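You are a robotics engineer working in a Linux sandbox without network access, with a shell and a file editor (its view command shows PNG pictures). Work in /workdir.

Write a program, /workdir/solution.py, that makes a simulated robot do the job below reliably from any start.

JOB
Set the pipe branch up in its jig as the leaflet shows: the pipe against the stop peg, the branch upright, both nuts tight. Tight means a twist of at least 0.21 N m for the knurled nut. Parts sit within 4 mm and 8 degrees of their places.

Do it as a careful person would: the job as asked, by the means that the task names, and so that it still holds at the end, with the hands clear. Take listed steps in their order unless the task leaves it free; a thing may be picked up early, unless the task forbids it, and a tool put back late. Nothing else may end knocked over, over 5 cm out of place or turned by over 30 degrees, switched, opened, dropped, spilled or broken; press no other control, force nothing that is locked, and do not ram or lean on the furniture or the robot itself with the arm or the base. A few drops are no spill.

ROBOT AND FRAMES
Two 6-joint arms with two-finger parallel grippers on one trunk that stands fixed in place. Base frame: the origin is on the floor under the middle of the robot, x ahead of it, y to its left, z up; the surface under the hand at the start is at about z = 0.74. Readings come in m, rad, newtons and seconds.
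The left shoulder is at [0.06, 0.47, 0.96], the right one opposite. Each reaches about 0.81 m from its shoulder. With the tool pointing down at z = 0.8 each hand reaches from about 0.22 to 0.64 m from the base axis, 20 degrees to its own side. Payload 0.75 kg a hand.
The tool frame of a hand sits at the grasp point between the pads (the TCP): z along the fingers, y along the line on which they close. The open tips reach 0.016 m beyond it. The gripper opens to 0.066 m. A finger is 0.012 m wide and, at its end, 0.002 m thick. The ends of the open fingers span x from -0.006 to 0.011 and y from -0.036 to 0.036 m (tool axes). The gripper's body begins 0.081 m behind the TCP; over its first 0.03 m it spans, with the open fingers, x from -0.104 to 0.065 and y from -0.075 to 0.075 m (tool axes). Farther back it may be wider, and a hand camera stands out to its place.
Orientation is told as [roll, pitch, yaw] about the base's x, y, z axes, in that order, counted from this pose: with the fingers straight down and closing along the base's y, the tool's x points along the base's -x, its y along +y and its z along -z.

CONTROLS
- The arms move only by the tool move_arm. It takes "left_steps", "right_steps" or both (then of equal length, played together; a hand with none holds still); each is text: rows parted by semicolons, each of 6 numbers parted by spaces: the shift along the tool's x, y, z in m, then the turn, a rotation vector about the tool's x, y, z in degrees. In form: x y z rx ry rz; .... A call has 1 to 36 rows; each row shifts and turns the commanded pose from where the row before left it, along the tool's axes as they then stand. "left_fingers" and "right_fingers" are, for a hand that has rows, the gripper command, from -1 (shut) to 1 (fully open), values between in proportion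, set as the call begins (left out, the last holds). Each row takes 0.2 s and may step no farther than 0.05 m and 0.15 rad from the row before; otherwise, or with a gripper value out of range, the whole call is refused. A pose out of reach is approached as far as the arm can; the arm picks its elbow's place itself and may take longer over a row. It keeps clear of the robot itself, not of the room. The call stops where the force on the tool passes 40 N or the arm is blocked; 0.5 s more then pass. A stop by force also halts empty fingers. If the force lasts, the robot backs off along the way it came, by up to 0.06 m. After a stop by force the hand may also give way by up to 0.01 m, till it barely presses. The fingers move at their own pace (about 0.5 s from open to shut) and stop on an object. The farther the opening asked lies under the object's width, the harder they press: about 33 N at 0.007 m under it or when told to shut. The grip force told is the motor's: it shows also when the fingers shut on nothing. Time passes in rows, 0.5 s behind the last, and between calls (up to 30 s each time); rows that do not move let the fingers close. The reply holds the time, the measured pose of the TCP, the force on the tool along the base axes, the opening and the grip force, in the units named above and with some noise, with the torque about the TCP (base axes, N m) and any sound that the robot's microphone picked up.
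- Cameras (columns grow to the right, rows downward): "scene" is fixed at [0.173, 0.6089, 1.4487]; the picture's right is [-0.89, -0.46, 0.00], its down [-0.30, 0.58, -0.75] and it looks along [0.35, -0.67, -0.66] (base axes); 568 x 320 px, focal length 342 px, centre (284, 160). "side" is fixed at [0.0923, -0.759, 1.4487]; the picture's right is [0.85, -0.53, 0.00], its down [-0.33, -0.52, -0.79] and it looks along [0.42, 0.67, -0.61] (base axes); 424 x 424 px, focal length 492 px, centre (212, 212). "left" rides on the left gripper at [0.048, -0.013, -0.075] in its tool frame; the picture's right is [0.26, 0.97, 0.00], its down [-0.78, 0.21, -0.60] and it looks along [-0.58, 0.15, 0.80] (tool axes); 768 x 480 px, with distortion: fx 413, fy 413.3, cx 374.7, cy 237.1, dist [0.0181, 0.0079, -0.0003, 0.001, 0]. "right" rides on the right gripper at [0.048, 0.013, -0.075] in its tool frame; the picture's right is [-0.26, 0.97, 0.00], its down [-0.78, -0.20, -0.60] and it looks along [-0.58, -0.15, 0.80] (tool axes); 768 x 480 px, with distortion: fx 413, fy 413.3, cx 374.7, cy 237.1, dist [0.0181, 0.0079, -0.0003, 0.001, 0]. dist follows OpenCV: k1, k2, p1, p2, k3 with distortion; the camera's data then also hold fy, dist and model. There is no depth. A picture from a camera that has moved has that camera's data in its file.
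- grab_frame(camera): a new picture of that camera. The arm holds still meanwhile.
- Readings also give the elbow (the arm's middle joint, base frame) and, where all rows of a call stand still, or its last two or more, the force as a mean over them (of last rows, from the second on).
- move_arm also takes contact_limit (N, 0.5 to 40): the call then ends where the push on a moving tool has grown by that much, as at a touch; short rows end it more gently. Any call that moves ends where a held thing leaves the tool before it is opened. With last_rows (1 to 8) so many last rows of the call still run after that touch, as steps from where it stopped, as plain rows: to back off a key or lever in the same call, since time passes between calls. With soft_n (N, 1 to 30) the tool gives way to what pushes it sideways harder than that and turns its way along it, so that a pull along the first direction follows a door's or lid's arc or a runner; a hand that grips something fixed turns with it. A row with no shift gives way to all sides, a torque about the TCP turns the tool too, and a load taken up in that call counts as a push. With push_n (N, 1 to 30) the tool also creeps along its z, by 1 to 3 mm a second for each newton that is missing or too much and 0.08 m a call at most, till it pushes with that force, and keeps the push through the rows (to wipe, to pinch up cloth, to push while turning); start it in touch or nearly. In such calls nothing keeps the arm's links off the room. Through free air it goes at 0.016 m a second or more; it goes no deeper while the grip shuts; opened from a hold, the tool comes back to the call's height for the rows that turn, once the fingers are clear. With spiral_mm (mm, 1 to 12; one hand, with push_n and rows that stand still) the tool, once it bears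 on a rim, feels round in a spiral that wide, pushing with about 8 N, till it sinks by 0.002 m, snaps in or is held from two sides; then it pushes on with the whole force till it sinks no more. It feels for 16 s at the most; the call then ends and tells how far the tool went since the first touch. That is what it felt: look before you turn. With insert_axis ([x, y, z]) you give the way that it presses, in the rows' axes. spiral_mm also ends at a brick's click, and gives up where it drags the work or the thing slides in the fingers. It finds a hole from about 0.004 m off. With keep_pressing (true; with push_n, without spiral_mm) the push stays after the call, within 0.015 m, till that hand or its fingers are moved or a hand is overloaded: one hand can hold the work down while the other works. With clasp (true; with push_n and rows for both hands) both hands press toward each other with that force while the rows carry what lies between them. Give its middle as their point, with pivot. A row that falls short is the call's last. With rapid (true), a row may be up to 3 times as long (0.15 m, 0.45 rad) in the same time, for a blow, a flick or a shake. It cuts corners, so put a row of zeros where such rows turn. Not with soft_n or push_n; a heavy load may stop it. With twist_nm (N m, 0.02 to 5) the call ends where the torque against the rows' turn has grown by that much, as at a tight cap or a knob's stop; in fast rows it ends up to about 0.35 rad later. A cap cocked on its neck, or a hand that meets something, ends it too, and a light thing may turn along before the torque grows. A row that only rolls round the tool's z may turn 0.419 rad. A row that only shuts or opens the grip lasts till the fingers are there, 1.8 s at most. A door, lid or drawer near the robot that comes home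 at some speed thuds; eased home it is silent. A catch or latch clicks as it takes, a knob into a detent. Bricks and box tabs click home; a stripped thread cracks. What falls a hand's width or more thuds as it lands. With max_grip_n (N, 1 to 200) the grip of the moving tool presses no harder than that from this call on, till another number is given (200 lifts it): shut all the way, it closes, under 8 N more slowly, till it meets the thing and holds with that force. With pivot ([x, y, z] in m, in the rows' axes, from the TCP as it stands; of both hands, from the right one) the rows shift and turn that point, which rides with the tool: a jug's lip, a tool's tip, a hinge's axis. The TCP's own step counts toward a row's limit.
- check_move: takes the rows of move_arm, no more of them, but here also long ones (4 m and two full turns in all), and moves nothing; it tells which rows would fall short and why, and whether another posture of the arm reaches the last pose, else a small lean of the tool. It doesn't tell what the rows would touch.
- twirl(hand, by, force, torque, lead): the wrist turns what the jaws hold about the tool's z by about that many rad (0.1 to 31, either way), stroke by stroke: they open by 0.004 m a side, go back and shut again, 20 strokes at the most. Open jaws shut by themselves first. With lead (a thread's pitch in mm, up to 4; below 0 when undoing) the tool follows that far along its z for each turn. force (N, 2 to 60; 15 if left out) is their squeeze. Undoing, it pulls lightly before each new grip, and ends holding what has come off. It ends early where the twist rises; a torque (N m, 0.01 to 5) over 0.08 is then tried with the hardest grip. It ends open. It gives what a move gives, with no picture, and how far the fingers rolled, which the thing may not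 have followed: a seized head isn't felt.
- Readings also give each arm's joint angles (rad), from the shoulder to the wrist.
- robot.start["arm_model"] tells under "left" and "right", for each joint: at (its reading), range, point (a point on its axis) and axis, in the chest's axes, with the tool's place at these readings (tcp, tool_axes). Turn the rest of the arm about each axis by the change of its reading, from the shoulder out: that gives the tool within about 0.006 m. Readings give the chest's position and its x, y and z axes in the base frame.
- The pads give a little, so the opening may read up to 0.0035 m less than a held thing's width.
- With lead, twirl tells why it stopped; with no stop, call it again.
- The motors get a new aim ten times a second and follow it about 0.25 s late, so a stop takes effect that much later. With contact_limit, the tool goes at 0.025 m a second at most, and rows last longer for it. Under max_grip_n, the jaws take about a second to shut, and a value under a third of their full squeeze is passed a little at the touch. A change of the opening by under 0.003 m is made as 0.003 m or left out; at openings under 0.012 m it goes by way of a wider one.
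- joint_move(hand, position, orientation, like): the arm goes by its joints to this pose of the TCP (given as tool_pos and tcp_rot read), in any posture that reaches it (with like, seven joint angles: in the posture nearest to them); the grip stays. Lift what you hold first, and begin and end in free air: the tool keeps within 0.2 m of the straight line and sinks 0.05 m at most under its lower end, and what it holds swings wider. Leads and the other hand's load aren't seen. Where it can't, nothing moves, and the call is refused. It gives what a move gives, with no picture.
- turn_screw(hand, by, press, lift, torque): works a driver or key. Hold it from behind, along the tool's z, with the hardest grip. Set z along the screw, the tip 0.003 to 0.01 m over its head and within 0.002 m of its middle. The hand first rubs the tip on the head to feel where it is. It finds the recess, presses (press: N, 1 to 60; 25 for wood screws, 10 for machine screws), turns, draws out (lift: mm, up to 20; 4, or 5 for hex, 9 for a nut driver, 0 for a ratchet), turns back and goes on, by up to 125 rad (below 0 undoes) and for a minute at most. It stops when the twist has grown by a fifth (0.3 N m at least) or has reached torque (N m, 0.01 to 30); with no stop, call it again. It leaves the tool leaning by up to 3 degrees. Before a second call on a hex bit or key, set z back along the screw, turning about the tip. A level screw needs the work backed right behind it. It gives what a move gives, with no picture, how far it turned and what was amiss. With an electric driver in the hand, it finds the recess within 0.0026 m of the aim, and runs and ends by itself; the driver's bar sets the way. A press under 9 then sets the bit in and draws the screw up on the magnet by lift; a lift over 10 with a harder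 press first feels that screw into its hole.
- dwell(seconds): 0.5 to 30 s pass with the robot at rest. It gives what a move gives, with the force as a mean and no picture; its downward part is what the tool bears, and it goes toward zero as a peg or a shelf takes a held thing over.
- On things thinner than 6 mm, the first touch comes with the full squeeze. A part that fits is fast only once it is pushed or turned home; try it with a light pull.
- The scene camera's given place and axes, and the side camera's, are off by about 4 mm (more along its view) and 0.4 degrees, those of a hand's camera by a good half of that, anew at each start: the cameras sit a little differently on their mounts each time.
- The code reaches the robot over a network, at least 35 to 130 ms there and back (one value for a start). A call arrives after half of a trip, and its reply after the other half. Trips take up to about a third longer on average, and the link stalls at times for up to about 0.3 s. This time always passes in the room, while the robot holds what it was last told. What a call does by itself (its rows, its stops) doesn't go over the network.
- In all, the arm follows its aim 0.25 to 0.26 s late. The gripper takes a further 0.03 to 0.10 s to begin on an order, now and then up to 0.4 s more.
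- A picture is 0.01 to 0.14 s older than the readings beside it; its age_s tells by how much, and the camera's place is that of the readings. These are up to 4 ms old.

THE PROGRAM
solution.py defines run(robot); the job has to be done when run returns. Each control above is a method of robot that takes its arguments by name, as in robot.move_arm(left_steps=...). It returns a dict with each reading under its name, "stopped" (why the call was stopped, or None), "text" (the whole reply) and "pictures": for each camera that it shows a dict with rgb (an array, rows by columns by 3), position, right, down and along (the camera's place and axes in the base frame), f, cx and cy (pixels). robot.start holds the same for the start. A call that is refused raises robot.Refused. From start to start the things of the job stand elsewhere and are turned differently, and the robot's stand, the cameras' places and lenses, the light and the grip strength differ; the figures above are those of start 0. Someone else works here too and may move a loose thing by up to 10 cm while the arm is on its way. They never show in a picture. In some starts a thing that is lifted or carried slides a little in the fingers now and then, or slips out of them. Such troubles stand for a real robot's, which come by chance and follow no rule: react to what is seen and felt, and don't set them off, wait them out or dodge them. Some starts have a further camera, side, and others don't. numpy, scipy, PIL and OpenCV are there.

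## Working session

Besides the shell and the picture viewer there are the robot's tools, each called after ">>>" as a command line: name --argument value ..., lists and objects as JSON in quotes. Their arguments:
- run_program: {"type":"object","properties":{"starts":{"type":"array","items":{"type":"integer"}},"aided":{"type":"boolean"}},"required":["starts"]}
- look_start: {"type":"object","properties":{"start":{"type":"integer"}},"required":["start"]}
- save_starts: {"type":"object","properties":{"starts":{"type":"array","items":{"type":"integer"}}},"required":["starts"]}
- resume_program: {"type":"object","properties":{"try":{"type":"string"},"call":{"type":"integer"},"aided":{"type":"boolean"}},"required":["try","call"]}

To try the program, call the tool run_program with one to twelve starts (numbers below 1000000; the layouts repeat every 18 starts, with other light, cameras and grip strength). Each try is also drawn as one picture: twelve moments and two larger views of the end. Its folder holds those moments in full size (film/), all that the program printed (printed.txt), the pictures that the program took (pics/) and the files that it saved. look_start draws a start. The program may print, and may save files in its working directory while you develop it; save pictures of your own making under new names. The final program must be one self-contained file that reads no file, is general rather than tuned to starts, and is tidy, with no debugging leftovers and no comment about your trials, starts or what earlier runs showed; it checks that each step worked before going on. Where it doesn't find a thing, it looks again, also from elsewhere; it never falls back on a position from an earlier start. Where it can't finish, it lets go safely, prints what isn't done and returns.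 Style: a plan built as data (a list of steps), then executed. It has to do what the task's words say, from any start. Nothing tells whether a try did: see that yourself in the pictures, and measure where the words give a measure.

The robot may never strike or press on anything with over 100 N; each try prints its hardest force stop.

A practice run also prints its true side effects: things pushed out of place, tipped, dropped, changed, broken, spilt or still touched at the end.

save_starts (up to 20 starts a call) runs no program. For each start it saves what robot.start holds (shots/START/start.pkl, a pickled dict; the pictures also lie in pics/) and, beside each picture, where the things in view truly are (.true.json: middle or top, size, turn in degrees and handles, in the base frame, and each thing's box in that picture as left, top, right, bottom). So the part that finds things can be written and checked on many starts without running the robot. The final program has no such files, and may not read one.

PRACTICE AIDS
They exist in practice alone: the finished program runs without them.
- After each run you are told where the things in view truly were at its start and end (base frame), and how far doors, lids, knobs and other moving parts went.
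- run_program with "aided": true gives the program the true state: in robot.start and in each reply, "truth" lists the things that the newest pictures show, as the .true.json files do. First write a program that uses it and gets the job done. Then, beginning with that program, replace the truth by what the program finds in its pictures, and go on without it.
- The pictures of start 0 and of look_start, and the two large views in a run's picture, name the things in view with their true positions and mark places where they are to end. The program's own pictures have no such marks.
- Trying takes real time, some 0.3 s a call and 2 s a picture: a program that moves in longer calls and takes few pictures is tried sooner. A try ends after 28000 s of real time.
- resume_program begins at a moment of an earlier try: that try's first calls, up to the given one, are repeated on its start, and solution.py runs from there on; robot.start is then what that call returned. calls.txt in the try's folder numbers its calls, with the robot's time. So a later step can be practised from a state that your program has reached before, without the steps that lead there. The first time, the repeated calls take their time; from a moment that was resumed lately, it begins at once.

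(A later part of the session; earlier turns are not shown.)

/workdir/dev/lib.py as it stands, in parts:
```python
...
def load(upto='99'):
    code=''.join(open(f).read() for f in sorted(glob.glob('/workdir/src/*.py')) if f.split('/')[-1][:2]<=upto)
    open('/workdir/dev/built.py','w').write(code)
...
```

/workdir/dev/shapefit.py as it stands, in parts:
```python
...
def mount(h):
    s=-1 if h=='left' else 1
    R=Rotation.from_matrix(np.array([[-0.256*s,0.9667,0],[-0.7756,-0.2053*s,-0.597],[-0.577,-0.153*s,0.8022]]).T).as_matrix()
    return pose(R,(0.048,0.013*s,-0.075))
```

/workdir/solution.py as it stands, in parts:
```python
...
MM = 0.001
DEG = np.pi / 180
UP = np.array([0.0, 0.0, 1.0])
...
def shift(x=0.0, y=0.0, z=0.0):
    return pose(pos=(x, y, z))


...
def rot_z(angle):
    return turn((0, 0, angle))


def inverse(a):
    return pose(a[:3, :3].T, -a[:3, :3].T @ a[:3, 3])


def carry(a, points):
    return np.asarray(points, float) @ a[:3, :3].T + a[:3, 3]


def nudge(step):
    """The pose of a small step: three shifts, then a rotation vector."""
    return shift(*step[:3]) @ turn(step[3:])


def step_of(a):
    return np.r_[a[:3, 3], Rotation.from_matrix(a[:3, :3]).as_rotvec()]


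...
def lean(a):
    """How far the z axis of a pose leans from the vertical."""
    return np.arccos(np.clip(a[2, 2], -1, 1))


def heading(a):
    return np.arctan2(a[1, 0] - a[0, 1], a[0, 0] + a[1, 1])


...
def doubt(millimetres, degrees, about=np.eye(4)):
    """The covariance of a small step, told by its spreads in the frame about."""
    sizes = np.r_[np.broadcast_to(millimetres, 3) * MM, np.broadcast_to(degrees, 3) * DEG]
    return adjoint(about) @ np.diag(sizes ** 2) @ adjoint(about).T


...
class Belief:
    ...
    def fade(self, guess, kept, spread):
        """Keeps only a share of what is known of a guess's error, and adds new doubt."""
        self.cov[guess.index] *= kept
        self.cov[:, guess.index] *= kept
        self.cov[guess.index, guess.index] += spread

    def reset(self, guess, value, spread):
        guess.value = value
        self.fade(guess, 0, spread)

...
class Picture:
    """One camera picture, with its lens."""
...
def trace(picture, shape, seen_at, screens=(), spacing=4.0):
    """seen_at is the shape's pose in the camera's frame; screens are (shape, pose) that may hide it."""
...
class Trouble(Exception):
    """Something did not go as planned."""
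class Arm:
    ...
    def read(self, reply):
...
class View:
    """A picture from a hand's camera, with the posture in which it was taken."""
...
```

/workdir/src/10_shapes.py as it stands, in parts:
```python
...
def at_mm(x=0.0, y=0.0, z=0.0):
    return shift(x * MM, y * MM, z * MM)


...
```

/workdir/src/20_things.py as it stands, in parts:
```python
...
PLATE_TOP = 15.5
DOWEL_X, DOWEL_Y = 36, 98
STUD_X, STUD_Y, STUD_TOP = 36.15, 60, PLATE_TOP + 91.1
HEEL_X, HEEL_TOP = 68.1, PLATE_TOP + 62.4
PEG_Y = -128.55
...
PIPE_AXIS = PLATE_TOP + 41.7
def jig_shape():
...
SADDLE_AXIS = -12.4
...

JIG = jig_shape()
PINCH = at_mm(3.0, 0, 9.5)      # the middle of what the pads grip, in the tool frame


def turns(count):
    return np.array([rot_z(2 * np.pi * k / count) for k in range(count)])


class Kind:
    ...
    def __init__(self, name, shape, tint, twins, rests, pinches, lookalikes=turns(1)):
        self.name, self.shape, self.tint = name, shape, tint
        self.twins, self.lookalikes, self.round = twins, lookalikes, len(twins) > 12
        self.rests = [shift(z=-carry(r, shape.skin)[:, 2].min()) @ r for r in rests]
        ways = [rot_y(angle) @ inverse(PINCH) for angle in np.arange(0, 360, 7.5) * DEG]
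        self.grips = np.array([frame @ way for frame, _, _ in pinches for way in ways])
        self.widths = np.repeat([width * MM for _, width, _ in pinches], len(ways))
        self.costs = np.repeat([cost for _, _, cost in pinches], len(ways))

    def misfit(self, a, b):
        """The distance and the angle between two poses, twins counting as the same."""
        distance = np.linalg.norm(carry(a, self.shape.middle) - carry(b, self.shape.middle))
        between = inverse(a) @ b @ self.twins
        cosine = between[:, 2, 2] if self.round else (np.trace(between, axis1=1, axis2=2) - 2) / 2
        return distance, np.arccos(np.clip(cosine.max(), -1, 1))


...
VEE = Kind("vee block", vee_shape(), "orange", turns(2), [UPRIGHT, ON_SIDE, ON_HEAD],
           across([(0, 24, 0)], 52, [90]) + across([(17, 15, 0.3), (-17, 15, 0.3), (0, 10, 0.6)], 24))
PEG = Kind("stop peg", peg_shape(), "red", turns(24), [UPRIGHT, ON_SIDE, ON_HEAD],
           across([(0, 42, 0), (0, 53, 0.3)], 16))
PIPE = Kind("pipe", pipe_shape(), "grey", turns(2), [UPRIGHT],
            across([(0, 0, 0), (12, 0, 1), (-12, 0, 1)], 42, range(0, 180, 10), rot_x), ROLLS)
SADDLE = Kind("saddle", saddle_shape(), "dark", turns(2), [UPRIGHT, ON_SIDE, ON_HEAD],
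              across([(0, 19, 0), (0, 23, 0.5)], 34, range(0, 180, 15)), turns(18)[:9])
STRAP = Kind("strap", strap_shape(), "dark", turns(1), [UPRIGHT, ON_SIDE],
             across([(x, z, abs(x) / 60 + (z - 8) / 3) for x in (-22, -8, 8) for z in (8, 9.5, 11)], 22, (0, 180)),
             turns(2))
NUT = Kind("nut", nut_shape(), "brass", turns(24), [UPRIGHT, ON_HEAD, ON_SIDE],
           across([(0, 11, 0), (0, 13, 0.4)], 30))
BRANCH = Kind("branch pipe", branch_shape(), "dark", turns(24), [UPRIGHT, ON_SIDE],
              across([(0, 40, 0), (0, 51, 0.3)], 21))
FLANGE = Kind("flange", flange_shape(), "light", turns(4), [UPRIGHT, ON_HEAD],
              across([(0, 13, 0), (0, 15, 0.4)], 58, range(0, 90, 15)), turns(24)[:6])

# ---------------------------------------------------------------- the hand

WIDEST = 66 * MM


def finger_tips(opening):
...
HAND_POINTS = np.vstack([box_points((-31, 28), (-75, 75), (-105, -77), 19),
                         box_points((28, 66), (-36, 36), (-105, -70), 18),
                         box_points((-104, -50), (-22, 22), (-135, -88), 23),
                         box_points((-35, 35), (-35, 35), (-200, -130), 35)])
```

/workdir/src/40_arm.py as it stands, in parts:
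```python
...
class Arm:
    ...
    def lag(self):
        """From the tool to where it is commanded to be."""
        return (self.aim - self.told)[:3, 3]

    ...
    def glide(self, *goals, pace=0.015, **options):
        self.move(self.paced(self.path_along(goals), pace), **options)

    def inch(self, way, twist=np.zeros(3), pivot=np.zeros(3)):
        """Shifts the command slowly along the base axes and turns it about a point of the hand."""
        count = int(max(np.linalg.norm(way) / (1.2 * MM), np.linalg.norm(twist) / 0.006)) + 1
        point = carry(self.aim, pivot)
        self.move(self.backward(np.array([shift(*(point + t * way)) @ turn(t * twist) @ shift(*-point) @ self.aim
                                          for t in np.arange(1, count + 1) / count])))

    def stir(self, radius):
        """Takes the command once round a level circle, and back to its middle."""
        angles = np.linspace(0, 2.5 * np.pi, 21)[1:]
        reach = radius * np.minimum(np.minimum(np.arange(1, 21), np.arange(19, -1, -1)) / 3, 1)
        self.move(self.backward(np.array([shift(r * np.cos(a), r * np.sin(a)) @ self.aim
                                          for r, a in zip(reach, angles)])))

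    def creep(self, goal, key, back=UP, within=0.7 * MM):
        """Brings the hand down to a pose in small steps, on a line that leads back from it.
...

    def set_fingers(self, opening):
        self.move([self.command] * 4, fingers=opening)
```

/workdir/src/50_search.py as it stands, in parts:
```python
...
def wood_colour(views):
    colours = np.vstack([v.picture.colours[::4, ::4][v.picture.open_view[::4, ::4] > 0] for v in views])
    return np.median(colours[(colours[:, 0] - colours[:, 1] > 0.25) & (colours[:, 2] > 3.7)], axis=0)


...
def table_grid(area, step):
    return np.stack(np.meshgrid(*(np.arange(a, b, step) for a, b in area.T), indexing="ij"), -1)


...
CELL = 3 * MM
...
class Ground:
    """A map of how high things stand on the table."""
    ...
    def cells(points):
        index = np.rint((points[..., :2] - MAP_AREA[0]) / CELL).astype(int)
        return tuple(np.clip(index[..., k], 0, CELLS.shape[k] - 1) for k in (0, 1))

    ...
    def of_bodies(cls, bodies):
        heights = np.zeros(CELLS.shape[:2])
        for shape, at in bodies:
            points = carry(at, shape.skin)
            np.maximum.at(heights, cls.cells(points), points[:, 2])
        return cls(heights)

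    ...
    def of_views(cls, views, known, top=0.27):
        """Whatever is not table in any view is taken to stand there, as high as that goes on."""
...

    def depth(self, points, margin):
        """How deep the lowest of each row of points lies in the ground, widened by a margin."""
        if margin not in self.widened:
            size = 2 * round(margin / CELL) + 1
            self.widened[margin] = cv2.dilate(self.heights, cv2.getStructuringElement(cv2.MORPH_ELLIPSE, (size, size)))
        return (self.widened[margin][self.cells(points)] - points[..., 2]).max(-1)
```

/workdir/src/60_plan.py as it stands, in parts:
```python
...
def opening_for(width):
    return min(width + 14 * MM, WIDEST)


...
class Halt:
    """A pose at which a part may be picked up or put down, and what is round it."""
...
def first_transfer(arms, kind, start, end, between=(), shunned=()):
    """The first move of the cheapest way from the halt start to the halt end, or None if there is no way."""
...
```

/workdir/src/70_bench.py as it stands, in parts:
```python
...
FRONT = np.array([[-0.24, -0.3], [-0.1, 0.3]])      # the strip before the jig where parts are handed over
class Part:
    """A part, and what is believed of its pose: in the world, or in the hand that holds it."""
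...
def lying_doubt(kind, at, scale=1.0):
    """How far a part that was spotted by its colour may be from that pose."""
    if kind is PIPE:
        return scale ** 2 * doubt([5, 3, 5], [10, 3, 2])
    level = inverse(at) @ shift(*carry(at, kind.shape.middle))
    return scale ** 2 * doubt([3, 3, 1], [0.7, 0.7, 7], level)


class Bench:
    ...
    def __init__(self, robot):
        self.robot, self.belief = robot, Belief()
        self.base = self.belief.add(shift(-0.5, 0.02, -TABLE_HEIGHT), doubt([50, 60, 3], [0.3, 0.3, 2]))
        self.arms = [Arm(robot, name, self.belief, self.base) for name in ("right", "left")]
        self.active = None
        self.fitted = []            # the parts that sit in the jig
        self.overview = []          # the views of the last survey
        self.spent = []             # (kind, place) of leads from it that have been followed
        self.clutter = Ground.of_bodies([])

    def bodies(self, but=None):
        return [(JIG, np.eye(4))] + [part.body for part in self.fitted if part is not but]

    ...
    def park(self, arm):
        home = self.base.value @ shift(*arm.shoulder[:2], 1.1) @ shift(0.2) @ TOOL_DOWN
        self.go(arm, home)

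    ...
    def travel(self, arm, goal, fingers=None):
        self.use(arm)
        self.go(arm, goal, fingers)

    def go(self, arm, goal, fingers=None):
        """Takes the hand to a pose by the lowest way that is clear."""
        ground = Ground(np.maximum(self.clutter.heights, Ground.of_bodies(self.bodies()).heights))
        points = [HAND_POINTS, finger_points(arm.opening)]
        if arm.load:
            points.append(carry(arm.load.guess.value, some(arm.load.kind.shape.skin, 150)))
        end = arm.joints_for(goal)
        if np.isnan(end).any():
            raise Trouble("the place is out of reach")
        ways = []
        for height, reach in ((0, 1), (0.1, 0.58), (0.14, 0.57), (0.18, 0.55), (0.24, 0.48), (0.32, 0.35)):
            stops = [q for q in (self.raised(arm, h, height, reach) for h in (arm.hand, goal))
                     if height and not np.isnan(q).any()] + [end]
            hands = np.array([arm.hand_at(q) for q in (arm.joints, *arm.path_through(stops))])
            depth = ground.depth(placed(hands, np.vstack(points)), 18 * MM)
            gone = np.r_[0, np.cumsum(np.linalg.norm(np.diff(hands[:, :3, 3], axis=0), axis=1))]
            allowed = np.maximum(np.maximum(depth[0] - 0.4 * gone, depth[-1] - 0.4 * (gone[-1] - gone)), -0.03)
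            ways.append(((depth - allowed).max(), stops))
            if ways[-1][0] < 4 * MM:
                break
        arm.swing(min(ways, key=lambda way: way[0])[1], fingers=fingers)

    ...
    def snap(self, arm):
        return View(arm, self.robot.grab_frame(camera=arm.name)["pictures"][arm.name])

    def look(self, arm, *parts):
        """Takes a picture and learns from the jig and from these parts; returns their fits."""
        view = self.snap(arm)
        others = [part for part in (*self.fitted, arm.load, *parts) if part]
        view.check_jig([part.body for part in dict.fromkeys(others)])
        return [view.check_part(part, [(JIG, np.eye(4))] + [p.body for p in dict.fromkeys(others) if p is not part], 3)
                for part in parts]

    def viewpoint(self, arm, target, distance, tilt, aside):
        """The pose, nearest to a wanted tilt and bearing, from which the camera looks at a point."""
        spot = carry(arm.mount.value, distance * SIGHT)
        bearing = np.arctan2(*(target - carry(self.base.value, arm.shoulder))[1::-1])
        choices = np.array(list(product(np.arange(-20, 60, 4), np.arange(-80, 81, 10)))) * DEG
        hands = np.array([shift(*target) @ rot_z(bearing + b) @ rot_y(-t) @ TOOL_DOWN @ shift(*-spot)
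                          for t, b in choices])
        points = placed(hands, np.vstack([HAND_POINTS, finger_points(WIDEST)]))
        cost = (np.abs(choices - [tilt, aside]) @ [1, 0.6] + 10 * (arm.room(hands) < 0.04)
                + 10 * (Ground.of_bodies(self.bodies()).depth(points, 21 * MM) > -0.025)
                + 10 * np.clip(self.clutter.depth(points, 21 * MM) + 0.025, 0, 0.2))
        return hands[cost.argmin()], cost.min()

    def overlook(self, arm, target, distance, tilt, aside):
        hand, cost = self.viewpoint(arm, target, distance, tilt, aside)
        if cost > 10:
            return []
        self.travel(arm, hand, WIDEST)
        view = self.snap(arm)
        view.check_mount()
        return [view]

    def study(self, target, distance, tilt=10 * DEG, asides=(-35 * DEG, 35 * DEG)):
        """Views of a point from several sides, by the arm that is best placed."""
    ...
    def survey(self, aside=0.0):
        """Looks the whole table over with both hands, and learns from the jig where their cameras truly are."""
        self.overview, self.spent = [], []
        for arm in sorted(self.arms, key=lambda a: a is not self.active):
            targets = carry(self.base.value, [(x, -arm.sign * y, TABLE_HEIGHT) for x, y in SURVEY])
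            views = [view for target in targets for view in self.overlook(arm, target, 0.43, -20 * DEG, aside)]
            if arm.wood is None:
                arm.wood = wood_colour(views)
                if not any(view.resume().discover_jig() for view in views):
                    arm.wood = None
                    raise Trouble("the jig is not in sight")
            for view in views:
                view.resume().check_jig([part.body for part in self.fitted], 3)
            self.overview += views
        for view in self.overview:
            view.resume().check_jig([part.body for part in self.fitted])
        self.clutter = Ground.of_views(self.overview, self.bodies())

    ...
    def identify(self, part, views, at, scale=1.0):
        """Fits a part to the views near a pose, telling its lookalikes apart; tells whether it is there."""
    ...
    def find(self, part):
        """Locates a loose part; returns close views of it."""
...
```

View /workdir/v/a.png

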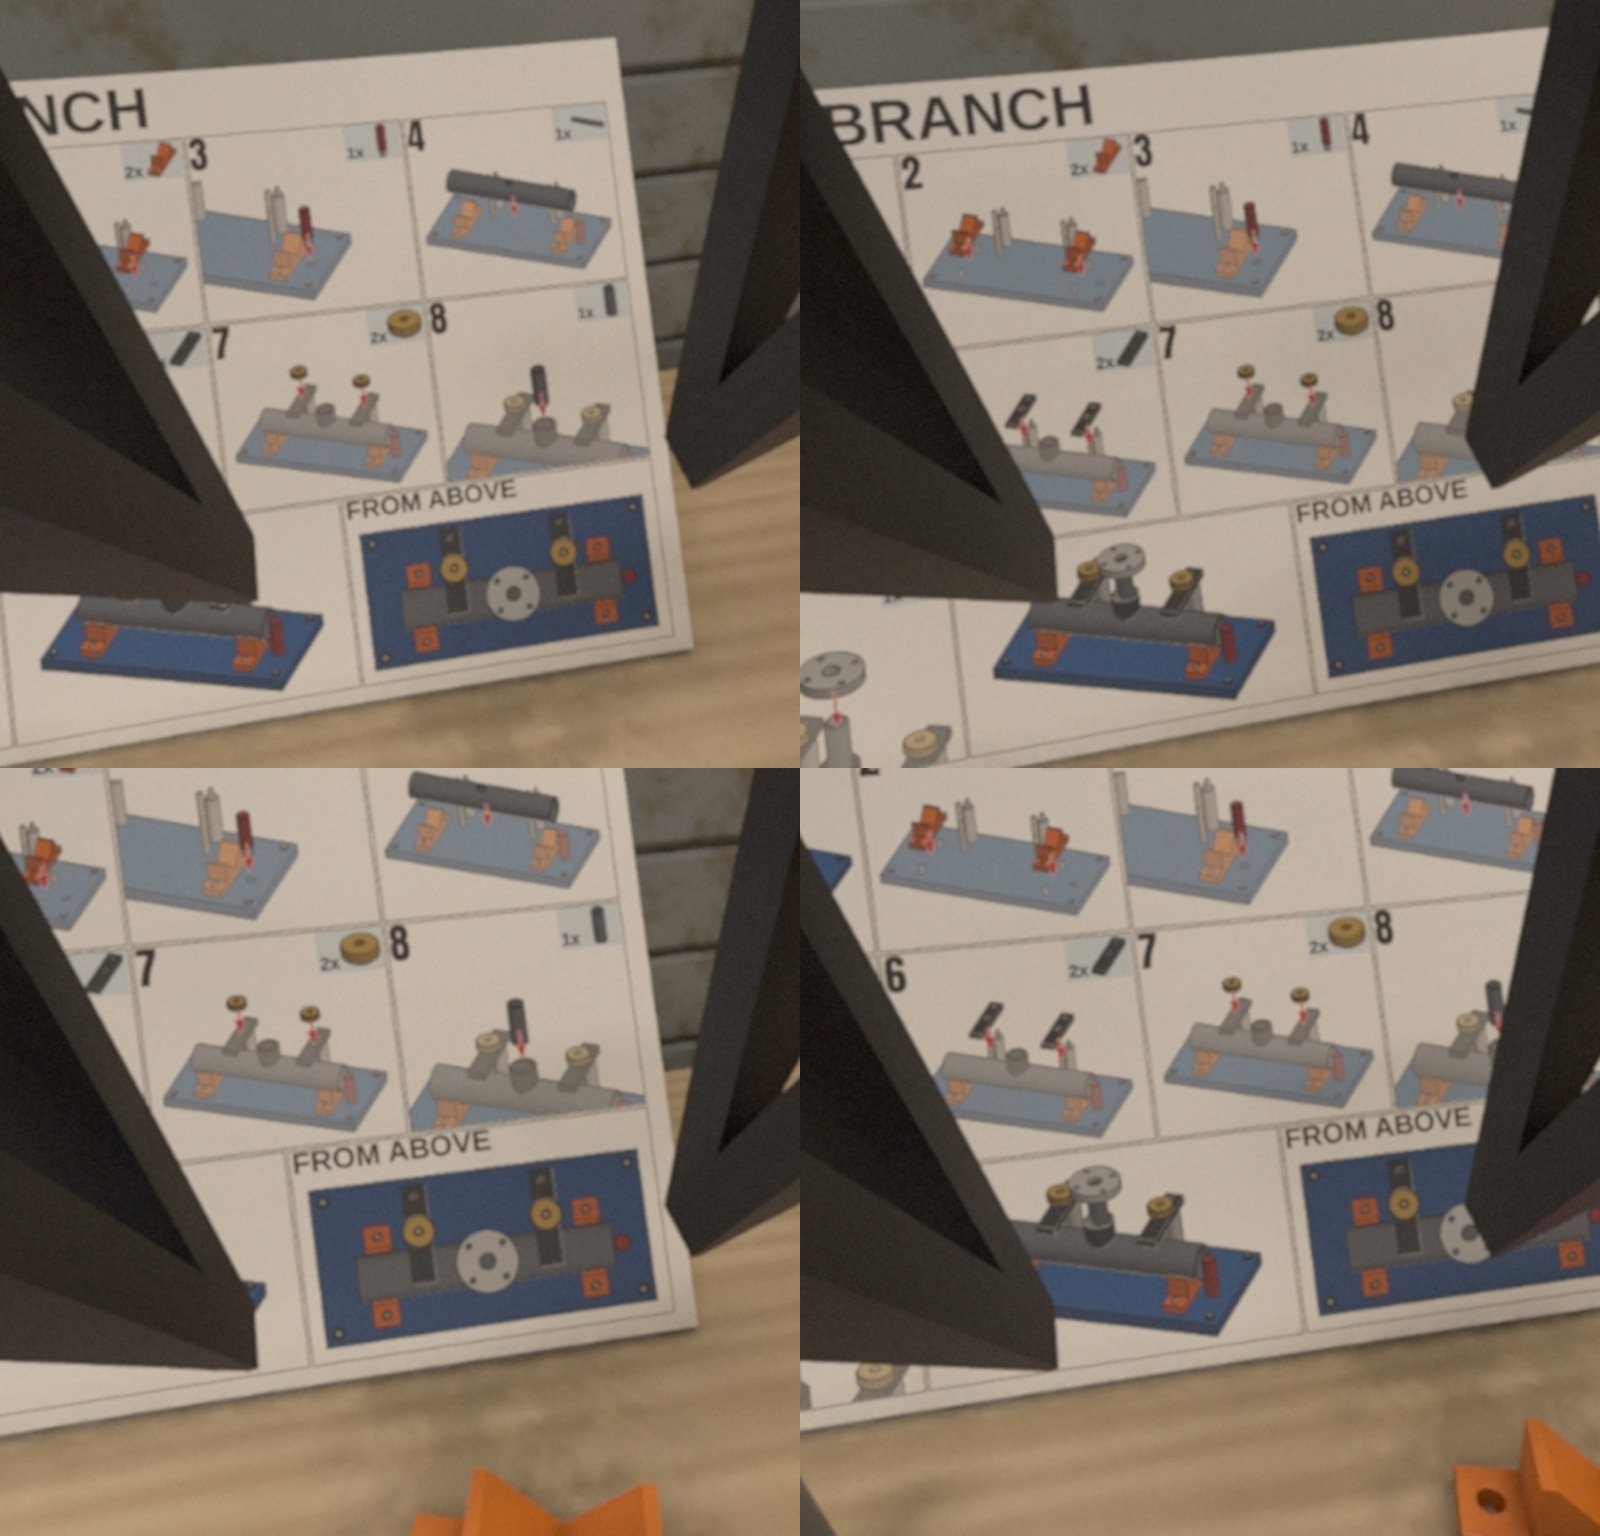

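```bash
cd /workdir && python - <<'E'
import re
s=open('src/20_things.py').read()
# move the hand's section before the kinds
i=s.index('# ---------------------------------------------------------------- the hand')
hand=s[i:]
s=s[:i].rstrip()+'\n'
s=s.replace('''JIG = jig_shape()
PINCH = at_mm(3.0, 0, 9.5)      # the middle of what the pads grip, in the tool frame
''','''JIG = jig_shape()
''')
hand=hand.replace('WIDEST = 66 * MM\n','WIDEST = 66 * MM\nPINCH = at_mm(3.0, 0, 9.5)      # the middle of what the pads grip, in the tool frame\n')
s=s.replace('''        self.grips = np.array([frame @ way for frame, _, _ in pinches for way in ways])
        self.widths = np.repeat([width * MM for _, width, _ in pinches], len(ways))
        self.costs = np.repeat([cost for _, _, cost in pinches], len(ways))
''','''        grips = [(frame @ way, width * MM, cost) for frame, width, cost in pinches for way in ways
                 if shape.radius < 0.07 or shape.distance(carry(frame @ way, HAND_POINTS)).min() > 12 * MM]
        self.grips, self.widths, self.costs = (np.array(column) for column in zip(*grips))
''')
open('src/18_hand.py','w').write('\n\n'+hand.rstrip()+'\n')
open('src/20_things.py','w').write(s)
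s=open('src/10_shapes.py').read()
open('src/10_shapes.py','w').write(s.rstrip()+'\n')
s=open('src/50_search.py').read()
s=s.replace('''    def depth(self, points, margin):
        """How deep the lowest of each row of points lies in the ground, widened by a margin."""
        if margin not in self.widened:
            size = 2 * round(margin / CELL) + 1
            self.widened[margin] = cv2.dilate(self.heights, cv2.getStructuringElement(cv2.MORPH_ELLIPSE, (size, size)))
        return (self.widened[margin][self.cells(points)] - points[..., 2]).max(-1)
''','''    def wider(self, margin):
        if margin not in self.widened:
            size = 2 * round(margin / CELL) + 1
            self.widened[margin] = cv2.dilate(self.heights, cv2.getStructuringElement(cv2.MORPH_ELLIPSE, (size, size)))
        return self.widened[margin]

    def plus(self, other):
        return Ground(np.maximum(self.heights, other.heights))

    def without(self, body):
        return Ground(self.heights * (Ground.of_bodies([body]).wider(12 * MM) == 0))

    def depth(self, points, margin):
        """How deep the lowest of each row of points lies in the ground, widened by a margin."""
        return (self.wider(margin)[self.cells(points)] - points[..., 2]).max(-1)
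''')
open('src/50_search.py','w').write(s)
s=open('src/70_bench.py').read()
s=s.replace("ground = Ground(np.maximum(self.clutter.heights, Ground.of_bodies(self.bodies()).heights))","ground = self.clutter.plus(self.jig)")
s=s.replace("(Ground.of_bodies(self.bodies()).depth(points, 21 * MM) > -0.025)","(self.jig.depth(points, 21 * MM) > -0.025)")
s=s.replace("""        self.clutter = Ground.of_bodies([])
""","""        self.clutter = Ground.of_bodies([])
        self.jig = Ground.of_bodies(self.bodies())
""")
open('src/70_bench.py','w').write(s)
E
cat > src/80_work.py <<'E'


# ---------------------------------------------------------------- handling parts

@dataclass
class Step:
    """One part of the leaflet: its place on the jig or on an earlier part, and how it goes there."""
    name: str
    kind: Kind
    place: np.ndarray
    entry: float            # from how far above its place it is guided, in mm
    on: str = None
    finish: str = None      # what is done with it there before the hand lets go
    sweep: int = 0


class Fitter(Bench):
    """Takes parts from the table to their places."""

    def __init__(self, robot):
        super().__init__(robot)
        self.parts = {}

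    def seat(self, step):
        return (self.parts[step.on].at if step.on else np.eye(4)) @ step.place

    # planning

    def resting_places(self, part, around):
        """Halts at which a part can be put down to take it by another grip or with the other hand."""
        kind, ground = part.kind, around.plus(self.jig)
        spots = table_grid(FRONT, 0.02).reshape(-1, 2)
        free = cv2.distanceTransform((ground.heights < 4 * MM).astype(np.uint8), cv2.DIST_L2, 5) * CELL
        room = np.minimum(free[Ground.cells(spots)], 0.09)
        middle = carry(self.base.value, (0.36, 0, 0))[:2]
        halts = []
        for wanted in (middle, middle + (-0.04, -0.12), middle + (-0.04, 0.12)):
            spot = spots[(np.linalg.norm(spots - wanted, axis=1) - 3 * room).argmin()]
            for number, rest in enumerate(kind.rests):
                centred = shift(*-carry(rest, kind.shape.middle)[:2]) @ rest
                turned = 1 if kind.round and lean(rest) % np.pi < 0.1 else 12
                for at in shift(*spot) @ turns(turned) @ centred:
                    if ground.depth(carry(at, kind.shape.skin), 15 * MM) < 2 * MM:
                        halts.append(Halt(at, self.jig, around, cost=0.5 + 2 * (number > 0)))
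        return halts

    def plan(self, part, step, views, shunned):
        """The next transfer on a part's way to its place, and whether it ends there."""
        near = Ground.of_views(views, self.bodies() + [part.body], top=0.06)
        around = self.clutter.without(part.body).plus(near)
        start = Halt(part.at, self.jig, around)
        end = Halt(self.seat(step), self.jig, self.clutter.without(part.body), step.entry * MM + 0.02, step.sweep)
        transfer = first_transfer(self.arms, part.kind, start, end, shunned=shunned)
        if transfer is None or transfer.cost > TRANSFER + 2:
            transfer = first_transfer(self.arms, part.kind, start, end, self.resting_places(part, around), shunned)
        if transfer is None:
            raise Trouble(f"no hand can take the {step.name} to its place")
        return transfer, transfer.halt is end

    # picking up

    def pick(self, part, transfer):
        arm, grip = transfer.arm, transfer.grip
        self.travel(arm, part.at @ grip @ shift(z=-STAND_OFF), opening_for(transfer.width))
        for back in (0.03, None):
            self.belief.fade(part.guess, 1, lying_doubt(part.kind, part.at, 0.2))
            if not self.look(arm, part)[0].good:
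                raise Trouble(f"the {part.kind.name} is no longer where it was")
            if back:
                arm.glide(part.at @ grip @ shift(z=-back))
        hand = part.at @ grip
        if not arm.creep(hand, PINCH[:3, 3], -hand[:3, 2], 1.1 * MM):
            raise Trouble(f"something is in the way of the {arm.name} hand")
        slip = step_of(inverse(arm.hand @ PINCH) @ hand @ PINCH) * [1, 0, 1, 0, 1, 0]
        arm.set_fingers(0)
        if not -5 * MM < arm.opening - transfer.width < 3 * MM:
            raise Trouble(f"the fingers did not close on the {part.kind.name}")
        self.clutter = self.clutter.without(part.body)
        held = PINCH @ nudge(slip) @ inverse(grip @ PINCH)
        self.belief.reset(part.guess, held, doubt([1.2, 0.4, 1.2], [1.5, 2.5, 1.5], inverse(held) @ PINCH))
        part.holder, arm.load = arm, part
        arm.glide(shift(z=0.04) @ arm.hand, pace=0.01)
        self.look_at_load(arm)

    def look_at_load(self, arm, *others):
        """Learns anew how the part sits in the fingers, where it may have slid."""
        part = arm.load
        pinch = inverse(part.guess.value) @ PINCH
        self.belief.fade(part.guess, 1, doubt([0.5, 0.1, 0.5], [0.3, 1, 0.3], pinch))
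        if not self.look(arm, *others, part)[-1].good:
            self.belief.fade(part.guess, 1, doubt([4, 0.3, 4], [2, 10, 2], pinch))
            if not self.look(arm, part)[0].good:
                raise Trouble(f"the {part.kind.name} is not to be seen in the fingers")

    # putting down

    def bring(self, arm, goal, entry, base=()):
        """Brings the load to just above where it begins to engage; goal() is the pose at which it is to end."""
        part = arm.load

        def hand(height):
            return shift(z=entry + height) @ goal() @ inverse(part.guess.value)

        self.travel(arm, hand(0.022))
        self.look_at_load(arm, *base)
        for height in (0.007, 0.002):
            if not arm.creep(hand(height), part.guess.value[:3, 3]):
                raise Trouble(f"the {part.kind.name} met something on its way down")
            if height > 0.005:
                self.look_at_load(arm, *base)

    def sink(self, arm, level, entry):
        """Lowers the load till it bears, stirring it where it hangs above its level; tells how far above it ends."""
        stirs = [1.5 * MM, 2.5 * MM, 3.5 * MM, 4.5 * MM]
        while True:
            height = arm.load.at[2, 3] - level
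            guided = 1.5 * MM < height < entry - 3 * MM
            wanted = (20 if guided else 12) * MM + arm.lag[2]
            if wanted > 1 * MM and height > -6 * MM:
                arm.inch(-min(wanted + 1 * MM, 5 * MM) * UP)
            elif height > 1.5 * MM and stirs:
                arm.stir(stirs.pop(0))
            else:
                return height

    def let_go(self, arm, width):
        """Eases the push, opens the fingers and backs off."""
        arm.inch(max(-arm.lag[2] - 4 * MM, 0) * UP)
        part = arm.load
        if part:
            self.belief.reset(part.guess, part.at, doubt(1.2, 2))
            part.holder = arm.load = None
        arm.set_fingers(opening_for(width))
        arm.glide(arm.hand @ shift(z=-0.03), pace=0.006)
        arm.glide(shift(z=0.01) @ arm.hand @ shift(z=-0.03))

    def set_down(self, part, transfer):
        arm = transfer.arm
        self.bring(arm, lambda: transfer.goal, 0)
        self.sink(arm, transfer.goal[2, 3], 0)
        self.let_go(arm, transfer.width)
        self.clutter = self.clutter.plus(Ground.of_bodies([part.body]))

    def insert(self, part, step, transfer):
        arm, twin = transfer.arm, inverse(self.seat(step)) @ transfer.goal
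        base = [self.parts[step.on]] if step.on else []
        for _ in range(3):
            self.bring(arm, lambda: self.seat(step) @ twin, step.entry * MM, base)
            height = self.sink(arm, self.seat(step)[2, 3], step.entry * MM)
            if height < 2.5 * MM:
                break
            arm.glide(shift(z=step.entry * MM + 0.015 - height) @ arm.hand, pace=0.004)
        else:
            raise Trouble(f"the {step.name} does not go into its place")
        if step.finish:
            getattr(self, step.finish)(arm, step)
        self.let_go(arm, transfer.width)

    def sits(self, part, step):
        """Looks whether a part is in its place."""
        if not self.look(self.active, part)[0].good:
            views = self.study(self.seat(step)[:3, 3], 0.24)
            if not self.identify(part, views, self.seat(step)):
                return False
        distance, angle = part.kind.misfit(part.at, self.seat(step))
        return distance < 3 * MM and angle < 6 * DEG

    def do(self, step):
        part = self.parts[step.name] = Part(step.kind, self.belief)
        shunned = []
        for _ in range(6):
            transfer, final = self.plan(part, step, self.find(part), shunned)
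            self.pick(part, transfer)
            if not final:
                self.set_down(part, transfer)
                continue
            self.insert(part, step, transfer)
            if self.sits(part, step):
                self.fitted.append(part)
                self.jig = Ground.of_bodies(self.bodies())
                return
        raise Trouble(f"the {step.name} is not in its place")
E
cat > src/90_run.py <<'E'


# ---------------------------------------------------------------- the leaflet

PLAN = [
    Step("right vee block", VEE, at_mm(0, -DOWEL_Y, PLATE_TOP), 15),
    Step("left vee block", VEE, at_mm(0, DOWEL_Y, PLATE_TOP), 15),
    Step("stop peg", PEG, at_mm(0, PEG_Y, PLATE_TOP - 14), 14),
    Step("pipe", PIPE, at_mm(0, 1, PIPE_AXIS) @ rot_z(90 * DEG), 12),
    Step("saddle", SADDLE, at_mm(z=-SADDLE_AXIS), 9, on="pipe"),
    Step("right strap", STRAP, at_mm(STUD_X - 2.5, -STUD_Y, HEEL_TOP), STUD_TOP - HEEL_TOP),
    Step("left strap", STRAP, at_mm(STUD_X - 2.5, STUD_Y, HEEL_TOP), STUD_TOP - HEEL_TOP),
]


def run(robot):
    fitter = Fitter(robot)
    for arm in fitter.arms:
        fitter.park(arm)
    fitter.survey()
    for step in PLAN:
        fitter.do(step)
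E
cat > dev/dbg.py <<'E'
# ---- development harness: logging, checkpoints, resume
import pickle, sys, time, types, traceback, os, io, builtins
if __name__ not in sys.modules or getattr(sys.modules[__name__], 'Arm', None) is not Arm:
    _m = types.ModuleType(__name__); _m.__dict__.update(globals()); sys.modules[__name__] = _m
np.set_printoptions(precision=1, suppress=True, linewidth=200)
class D: n = 0; t = 0; log = None; marks = []; truth = []; depth = 0; fitter = None; t0 = time.time(); reply = None
def L(*a):
    if D.log is None: D.log = open('log.txt', 'w')
    builtins.print(f'{D.n:4d} {D.t:6.1f}', ' ' * D.depth, *a, file=D.log, flush=True)
def print(*a): L('PRINT', *a); builtins.print(*a)
class Rob:
    def __init__(s, r): s.r = r; s.start = r.start; s.Refused = r.Refused
    def __getattr__(s, name):
        f = getattr(s.r, name)
        def call(**k):
            D.n += 1
            out = f(**k); D.t = out.get('time', D.t); D.reply = out
            if name == 'grab_frame': D.truth = out.get('truth') or []; out['pictures'][k['camera']]['n'] = D.n
            if out.get('stopped'): L('STOPPED', out['stopped'])
            if 'sound' in out.get('text', ''): L('SOUND', [l for l in out['text'].splitlines() if 'sound' in l])
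            return out
        return call
def P(a): return f'{a[:3,3]*1e3} h{heading(a)/DEG:.1f} l{lean(a)/DEG:.1f}'
def H(a): return f'{carry(a,PINCH[:3,3])*1e3} tilt{180-lean(a)/DEG:.0f} roll{np.arcsin(a[2,1])/DEG:.0f}'
def wrapm(cls, name, after=None, before=None):
    f = getattr(cls, name)
    def g(self, *a, **k):
        if before:
            m = before(self, *a, **k)
            if m: L(m)
        D.depth += 1
        try: out = f(self, *a, **k)
        except Trouble as e: L(f'!! {name}: {e}'); raise
        finally: D.depth -= 1
        if after:
            m = after(self, out, *a, **k)
            if m: L(m)
        return out
    setattr(cls, name, g)
_vi = View.__init__
def vi(self, arm, data): _vi(self, arm, data); self.n = data.get('n')
View.__init__ = vi
def mark(view, shape, f, label, screens=()):
    back = inverse(view.camera)
    px = trace(view.picture, shape, f.at, [(o, back @ a) for o, a in screens]).pixels
    D.marks.append((view.n, view.arm.name, label, f.support, f.count, px.astype(np.float32), f.at, view.camera, view.opening, view.arm.mount.value))
    return f'[{view.n}] {label} {f.support:.2f}({f.count}) step {f.step[:3]*1e3} {f.step[3:]/DEG}'
wrapm(View, 'check_jig', lambda v, f, screens=(), tries=1: mark(v, JIG, f, 'jig', screens))
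def cp(v, f, part, screens=(), tries=1):
    sd = np.sqrt(np.diag(v.arm.belief.cov[part.guess.index, part.guess.index]))
    return mark(v, part.kind.shape, f, part.kind.name, screens) + f' -> {P(part.at)} sd {sd[:3]*1e3} {sd[3:]/DEG}'
wrapm(View, 'check_part', cp)
wrapm(View, 'check_mount', lambda v, f: None if f.good else f'mount {f.support:.2f}')
wrapm(View, 'discover_jig', lambda v, f: f'discover {f}')
def A(arm): return f'{H(arm.hand)} lag {arm.lag*1e3} F {arm.force} w {arm.opening*1e3:.1f}'
wrapm(Arm, 'inch', lambda a, o, way, *r: f'inch {way*1e3} -> {A(a)}')
wrapm(Arm, 'stir', lambda a, o, r: f'stir {r*1e3:.1f} -> {A(a)}')
wrapm(Arm, 'glide', lambda a, o, *g, **k: f'glide to {H(g[-1])} -> {A(a)}')
wrapm(Arm, 'set_fingers', lambda a, o, w: f'fingers {w*1e3:.0f} -> {A(a)}')
wrapm(Arm, 'creep', lambda a, o, g, *r, **k: f'crept {o}', lambda a, g, *r, **k: f'creep to {H(g)}')
wrapm(Bench, 'go', lambda b, o, arm, g, *r: f'go {arm.name} {H(g)} -> {A(arm)} q {arm.joints/DEG}')
wrapm(Bench, 'inspect', lambda b, o, part, lead: f'inspected {bool(o)} {P(part.at)} ' + T(part), lambda b, part, lead: f'inspect {part.kind.name} {P(lead)}')
wrapm(Bench, 'survey', lambda b, o, *r: f'surveyed base {P(inverse(b.base.value))} offs {[a.offsets.value/DEG for a in b.arms]}', lambda b, *r: 'survey')
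wrapm(Fitter, 'plan', lambda b, o, *r: f'PLAN {o[0].arm.name} final {o[1]} cost {o[0].cost:.1f} w {o[0].width*1e3:.0f} pick {H(r[0].at@o[0].grip)} put {H(o[0].goal@o[0].grip)} goal {P(o[0].goal)}')
for _n in ('pick', 'bring', 'let_go', 'set_down', 'insert'):
    wrapm(Fitter, _n, None, lambda b, *r, _n=_n, **k: _n.upper())
wrapm(Fitter, 'sink', lambda b, o, *r: f'SUNK {o*1e3:.1f}', lambda b, *r: 'SINK')
wrapm(Fitter, 'look_at_load', lambda b, o, arm, *r: f'load {P(arm.load.at)} ' + T(arm.load))
wrapm(Fitter, 'sits', lambda b, o, part, step: f'SITS {o} {P(part.at)} ' + T(part))
OX = {0:(0,0),1:(5,0),2:(5,5),3:(5,5),4:(5,10),5:(5,10),6:(5,5),7:(0,0),8:(5,5),9:(5,5),10:(5,5),11:(5,5),12:(0,5),13:(0,0),14:(0,0),15:(0,-5),16:(0,0),17:(0,10)}
def T(part):
    if not D.truth: return ''
    o = inverse(D.fitter.base.value)[:3, 3]
    origin = np.array([0.4685 + 0.05 * round((o[0] - 0.4685) / 0.05), -0.06 + 0.05 * round((o[1] + 0.06) / 0.05), 0.74])
    mid = carry(part.at, part.kind.shape.middle)
    t = min(D.truth, key=lambda t: np.linalg.norm(t['centre'] - origin - mid))
    return f"| truth {t['name']} {(t['centre']-origin)*1e3} err {(mid-t['centre']+origin)*1e3} yaw {t['yaw']} tilt {t['tilt']}"
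KINDS = {k.name: k for k in (VEE, PEG, PIPE, SADDLE, STRAP, NUT, BRANCH, FLANGE)}
class Pk(pickle.Pickler):
    def persistent_id(s, o):
        if isinstance(o, Rob): return 'robot'
        if isinstance(o, Kind): return o.name
    def reducer_override(s, o):
        if isinstance(o, Picture):
            d = {k: v for k, v in o.__dict__.items() if k not in ('slopes', 'colours', 'rgb', 'open_view')}
            return repic, (d, cv2.imencode('.png', o.rgb)[1], cv2.imencode('.png', o.open_view)[1])
        return NotImplemented
def repic(d, rgb, ov):
    p = Picture(dict(rgb=cv2.imdecode(rgb, -1), f=1, cx=0, cy=0, right=[1,0,0], down=[0,1,0], along=[0,0,1], position=[0,0,0]))
    p.__dict__.update(d); p.open_view = cv2.imdecode(ov, -1); return p
class Unpk(pickle.Unpickler):
    def persistent_load(s, k): return s.robot if k == 'robot' else KINDS[k]
    def find_class(s, m, n): return globals()[n] if n in globals() and not m.startswith(('numpy', 'builtins', 'scipy')) else super().find_class(m, n)
def checkpoint(fitter, k):
    with open(f'state{k}.pkl', 'wb') as f: Pk(f).dump((fitter, k, D.n))
    pickle.dump(D.marks, open('marks.pkl', 'wb'))
def restore(path, robot):
    u = Unpk(open(path, 'rb')); u.robot = robot; return u.load()
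RESUME = None; UPTO = 99; EXTRA = None
_do = Fitter.do
class Enough(BaseException): pass
def do(self, step):
    k = [s.name for s in PLAN].index(step.name)
    if k >= UPTO: raise Enough
    D.fitter = self; checkpoint(self, k)
    L(f'===== STEP {k} {step.name} (real {time.time()-D.t0:.0f} s, cpu {time.process_time():.0f} s)')
    _do(self, step)
Fitter.do = do
_run = run
def run(robot):
    robot = Rob(robot)
    try:
        if RESUME:
            fitter, k, D.n = restore(RESUME, robot); D.fitter = fitter
            if EXTRA: EXTRA(fitter)
            else:
                for step in PLAN[k:]: fitter.do(step)
        else: _run(robot)
        L('END')
    except Enough: L('ENOUGH'); checkpoint(D.fitter, UPTO)
    except Exception as e:
        L('CRASH', traceback.format_exc()); builtins.print('crash', repr(e))
    pickle.dump(D.marks, open('marks.pkl', 'wb'))
    L(f'real {time.time()-D.t0:.0f} s, cpu {time.process_time():.0f} s')
E
cat > dev/mk.py <<'E'
#!/usr/bin/env python
"""mk.py [extra files or NAME=VALUE ...]: builds solution.py from src plus extra dev files / settings"""
import sys,glob
code=''.join(open(f).read() for f in sorted(glob.glob('/workdir/src/*.py')))
for f in sys.argv[1:]: code+='\n\n'+(f if '=' in f else open(f).read())+'\n'
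open('/workdir/solution.py','w').write(code)
compile(code,'solution.py','exec')
print(len(code.splitlines()),'lines')
E
cat > dev/ov.py <<'E'
"""ov.py RUN n1 n2 ... : overlays of fits on pictures -> v/a.png ; option -z zooms on the last fit"""
import sys,pickle,glob,cv2,numpy as np
a=sys.argv[1:];z='-z' in a;raw='-r' in a;a=[x for x in a if x[0]!='-']
d=glob.glob(f'/workdir/runs/{a[0]}*')[0];M=pickle.load(open(d+'/marks.pkl','rb'))
ims=[]
for n in map(int,a[1:]):
    fs=glob.glob(f'{d}/pics/{n:03d}_*.png')
    im=cv2.imread(fs[0]);last={}
    for m in M:
        if m[0]==n: last[m[2]]=m
    x0=y0=0;s=1.0;w,h=768,480
    if z and last:
        ms=[m for m in last.values() if len(m[5])]
        c=(ms[-1][5].min(0)+ms[-1][5].max(0))/2 if ms else np.array([384,240]);s=2.0;w,h=384,240
        x0=int(np.clip(c[0]-w/2,0,768-w));y0=int(np.clip(c[1]-h/2,0,480-h))
    im=cv2.resize(im[y0:y0+h,x0:x0+w],None,fx=s,fy=s,interpolation=cv2.INTER_CUBIC)
    im=(255*(im/255.)**.65).astype(np.uint8)
    for k,m in enumerate(last.values()):
        col=[(0,255,255),(0,255,0),(255,0,255),(255,255,0)][k%4]
        if not raw:
            for u,v in m[5]: cv2.circle(im,(int(((u-x0+.5)*s-.5)*16),int(((v-y0+.5)*s-.5)*16)),12,col,-1,cv2.LINE_AA,4)
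        cv2.putText(im,f'{m[2]} {m[3]:.2f}({m[4]})',(60,16+16*k),0,.5,col,1)
    cv2.putText(im,str(n),(3,16),0,.55,(255,255,255),1);ims.append(im)
c=1 if len(ims)==1 else 2 if len(ims)<=6 else 3
while len(ims)%c: ims.append(ims[0]*0)
o=np.vstack([np.hstack(ims[i:i+c]) for i in range(0,len(ims),c)])
if c==3: o=cv2.resize(o,None,fx=2/3,fy=2/3,interpolation=cv2.INTER_AREA)
cv2.imwrite('/workdir/v/a.png',o)
E
export OMP_NUM_THREADS=1; python dev/mk.py dev/dbg.py UPTO=1 && time python -c "
import solution as s
print([(k.name,len(k.grips)) for k in s.KINDS.values()])"
```

```text
1867 lines
[('vee block', 192), ('stop peg', 96), ('pipe', 1008), ('saddle', 1152), ('strap', 864), ('nut', 96), ('branch pipe', 96), ('flange', 576)]
real	0m1.022s
user	0m0.780s
sys	0m0.089s
```

>>> run_program --starts '[2]' --aided true

```text
start 2: the program ran to its end; ended at 43 s after 31 calls; force stops 0; side effects: none; picture: runs/019_start2/film.png
truly, at the start (base frame, m): vee block middle [0.392, -0.4, 0.757], turned 162.0 degrees; clamp strap middle [0.427, -0.316, 0.745], turned -91.0 degrees; vee block middle [0.566, -0.351, 0.757], turned 152.0 degrees; clamp strap middle [0.576, -0.238, 0.745], turned 92.0 degrees; drilled pipe middle [0.486, -0.325, 0.774], turned -90.0 degrees; stop peg middle [0.608, 0.263, 0.771], turned -173.0 degrees; branch saddle middle [0.409, 0.002, 0.755], turned -28.0 degrees; short branch pipe middle [0.678, 0.207, 0.77], turned 10.0 degrees; pipe flange middle [0.331, 0.214, 0.749], turned 2.0 degrees; knurled nut middle [0.552, 0.238, 0.748], turned 58.0 degrees; knurled nut middle [0.58, 0.338, 0.748], turned 41.0 degrees
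truly, at the end (base frame, m): vee block middle [0.392, -0.4, 0.757], turned 162.0 degrees; clamp strap middle [0.427, -0.316, 0.745], turned -91.0 degrees; vee block middle [0.566, -0.351, 0.757], turned 152.0 degrees; clamp strap middle [0.576, -0.238, 0.745], turned 92.0 degrees; drilled pipe middle [0.486, -0.325, 0.774], turned -90.0 degrees; stop peg middle [0.608, 0.263, 0.771], turned -173.0 degrees; branch saddle middle [0.409, 0.002, 0.755], turned -28.0 degrees; short branch pipe middle [0.678, 0.207, 0.77], turned 10.0 degrees; pipe flange middle [0.331, 0.214, 0.749], turned 2.0 degrees; knurled nut middle [0.552, 0.238, 0.748], turned 58.0 degrees; knurled nut middle [0.58, 0.338, 0.748], turned 41.0 degrees; square tube leg middle [0.515, 0.49, 0.795], turned -90.0 degrees
crash PicklingError("Can't pickle <class '<run_path>.Fitter'>: import of module '<run_path>' failed")
```

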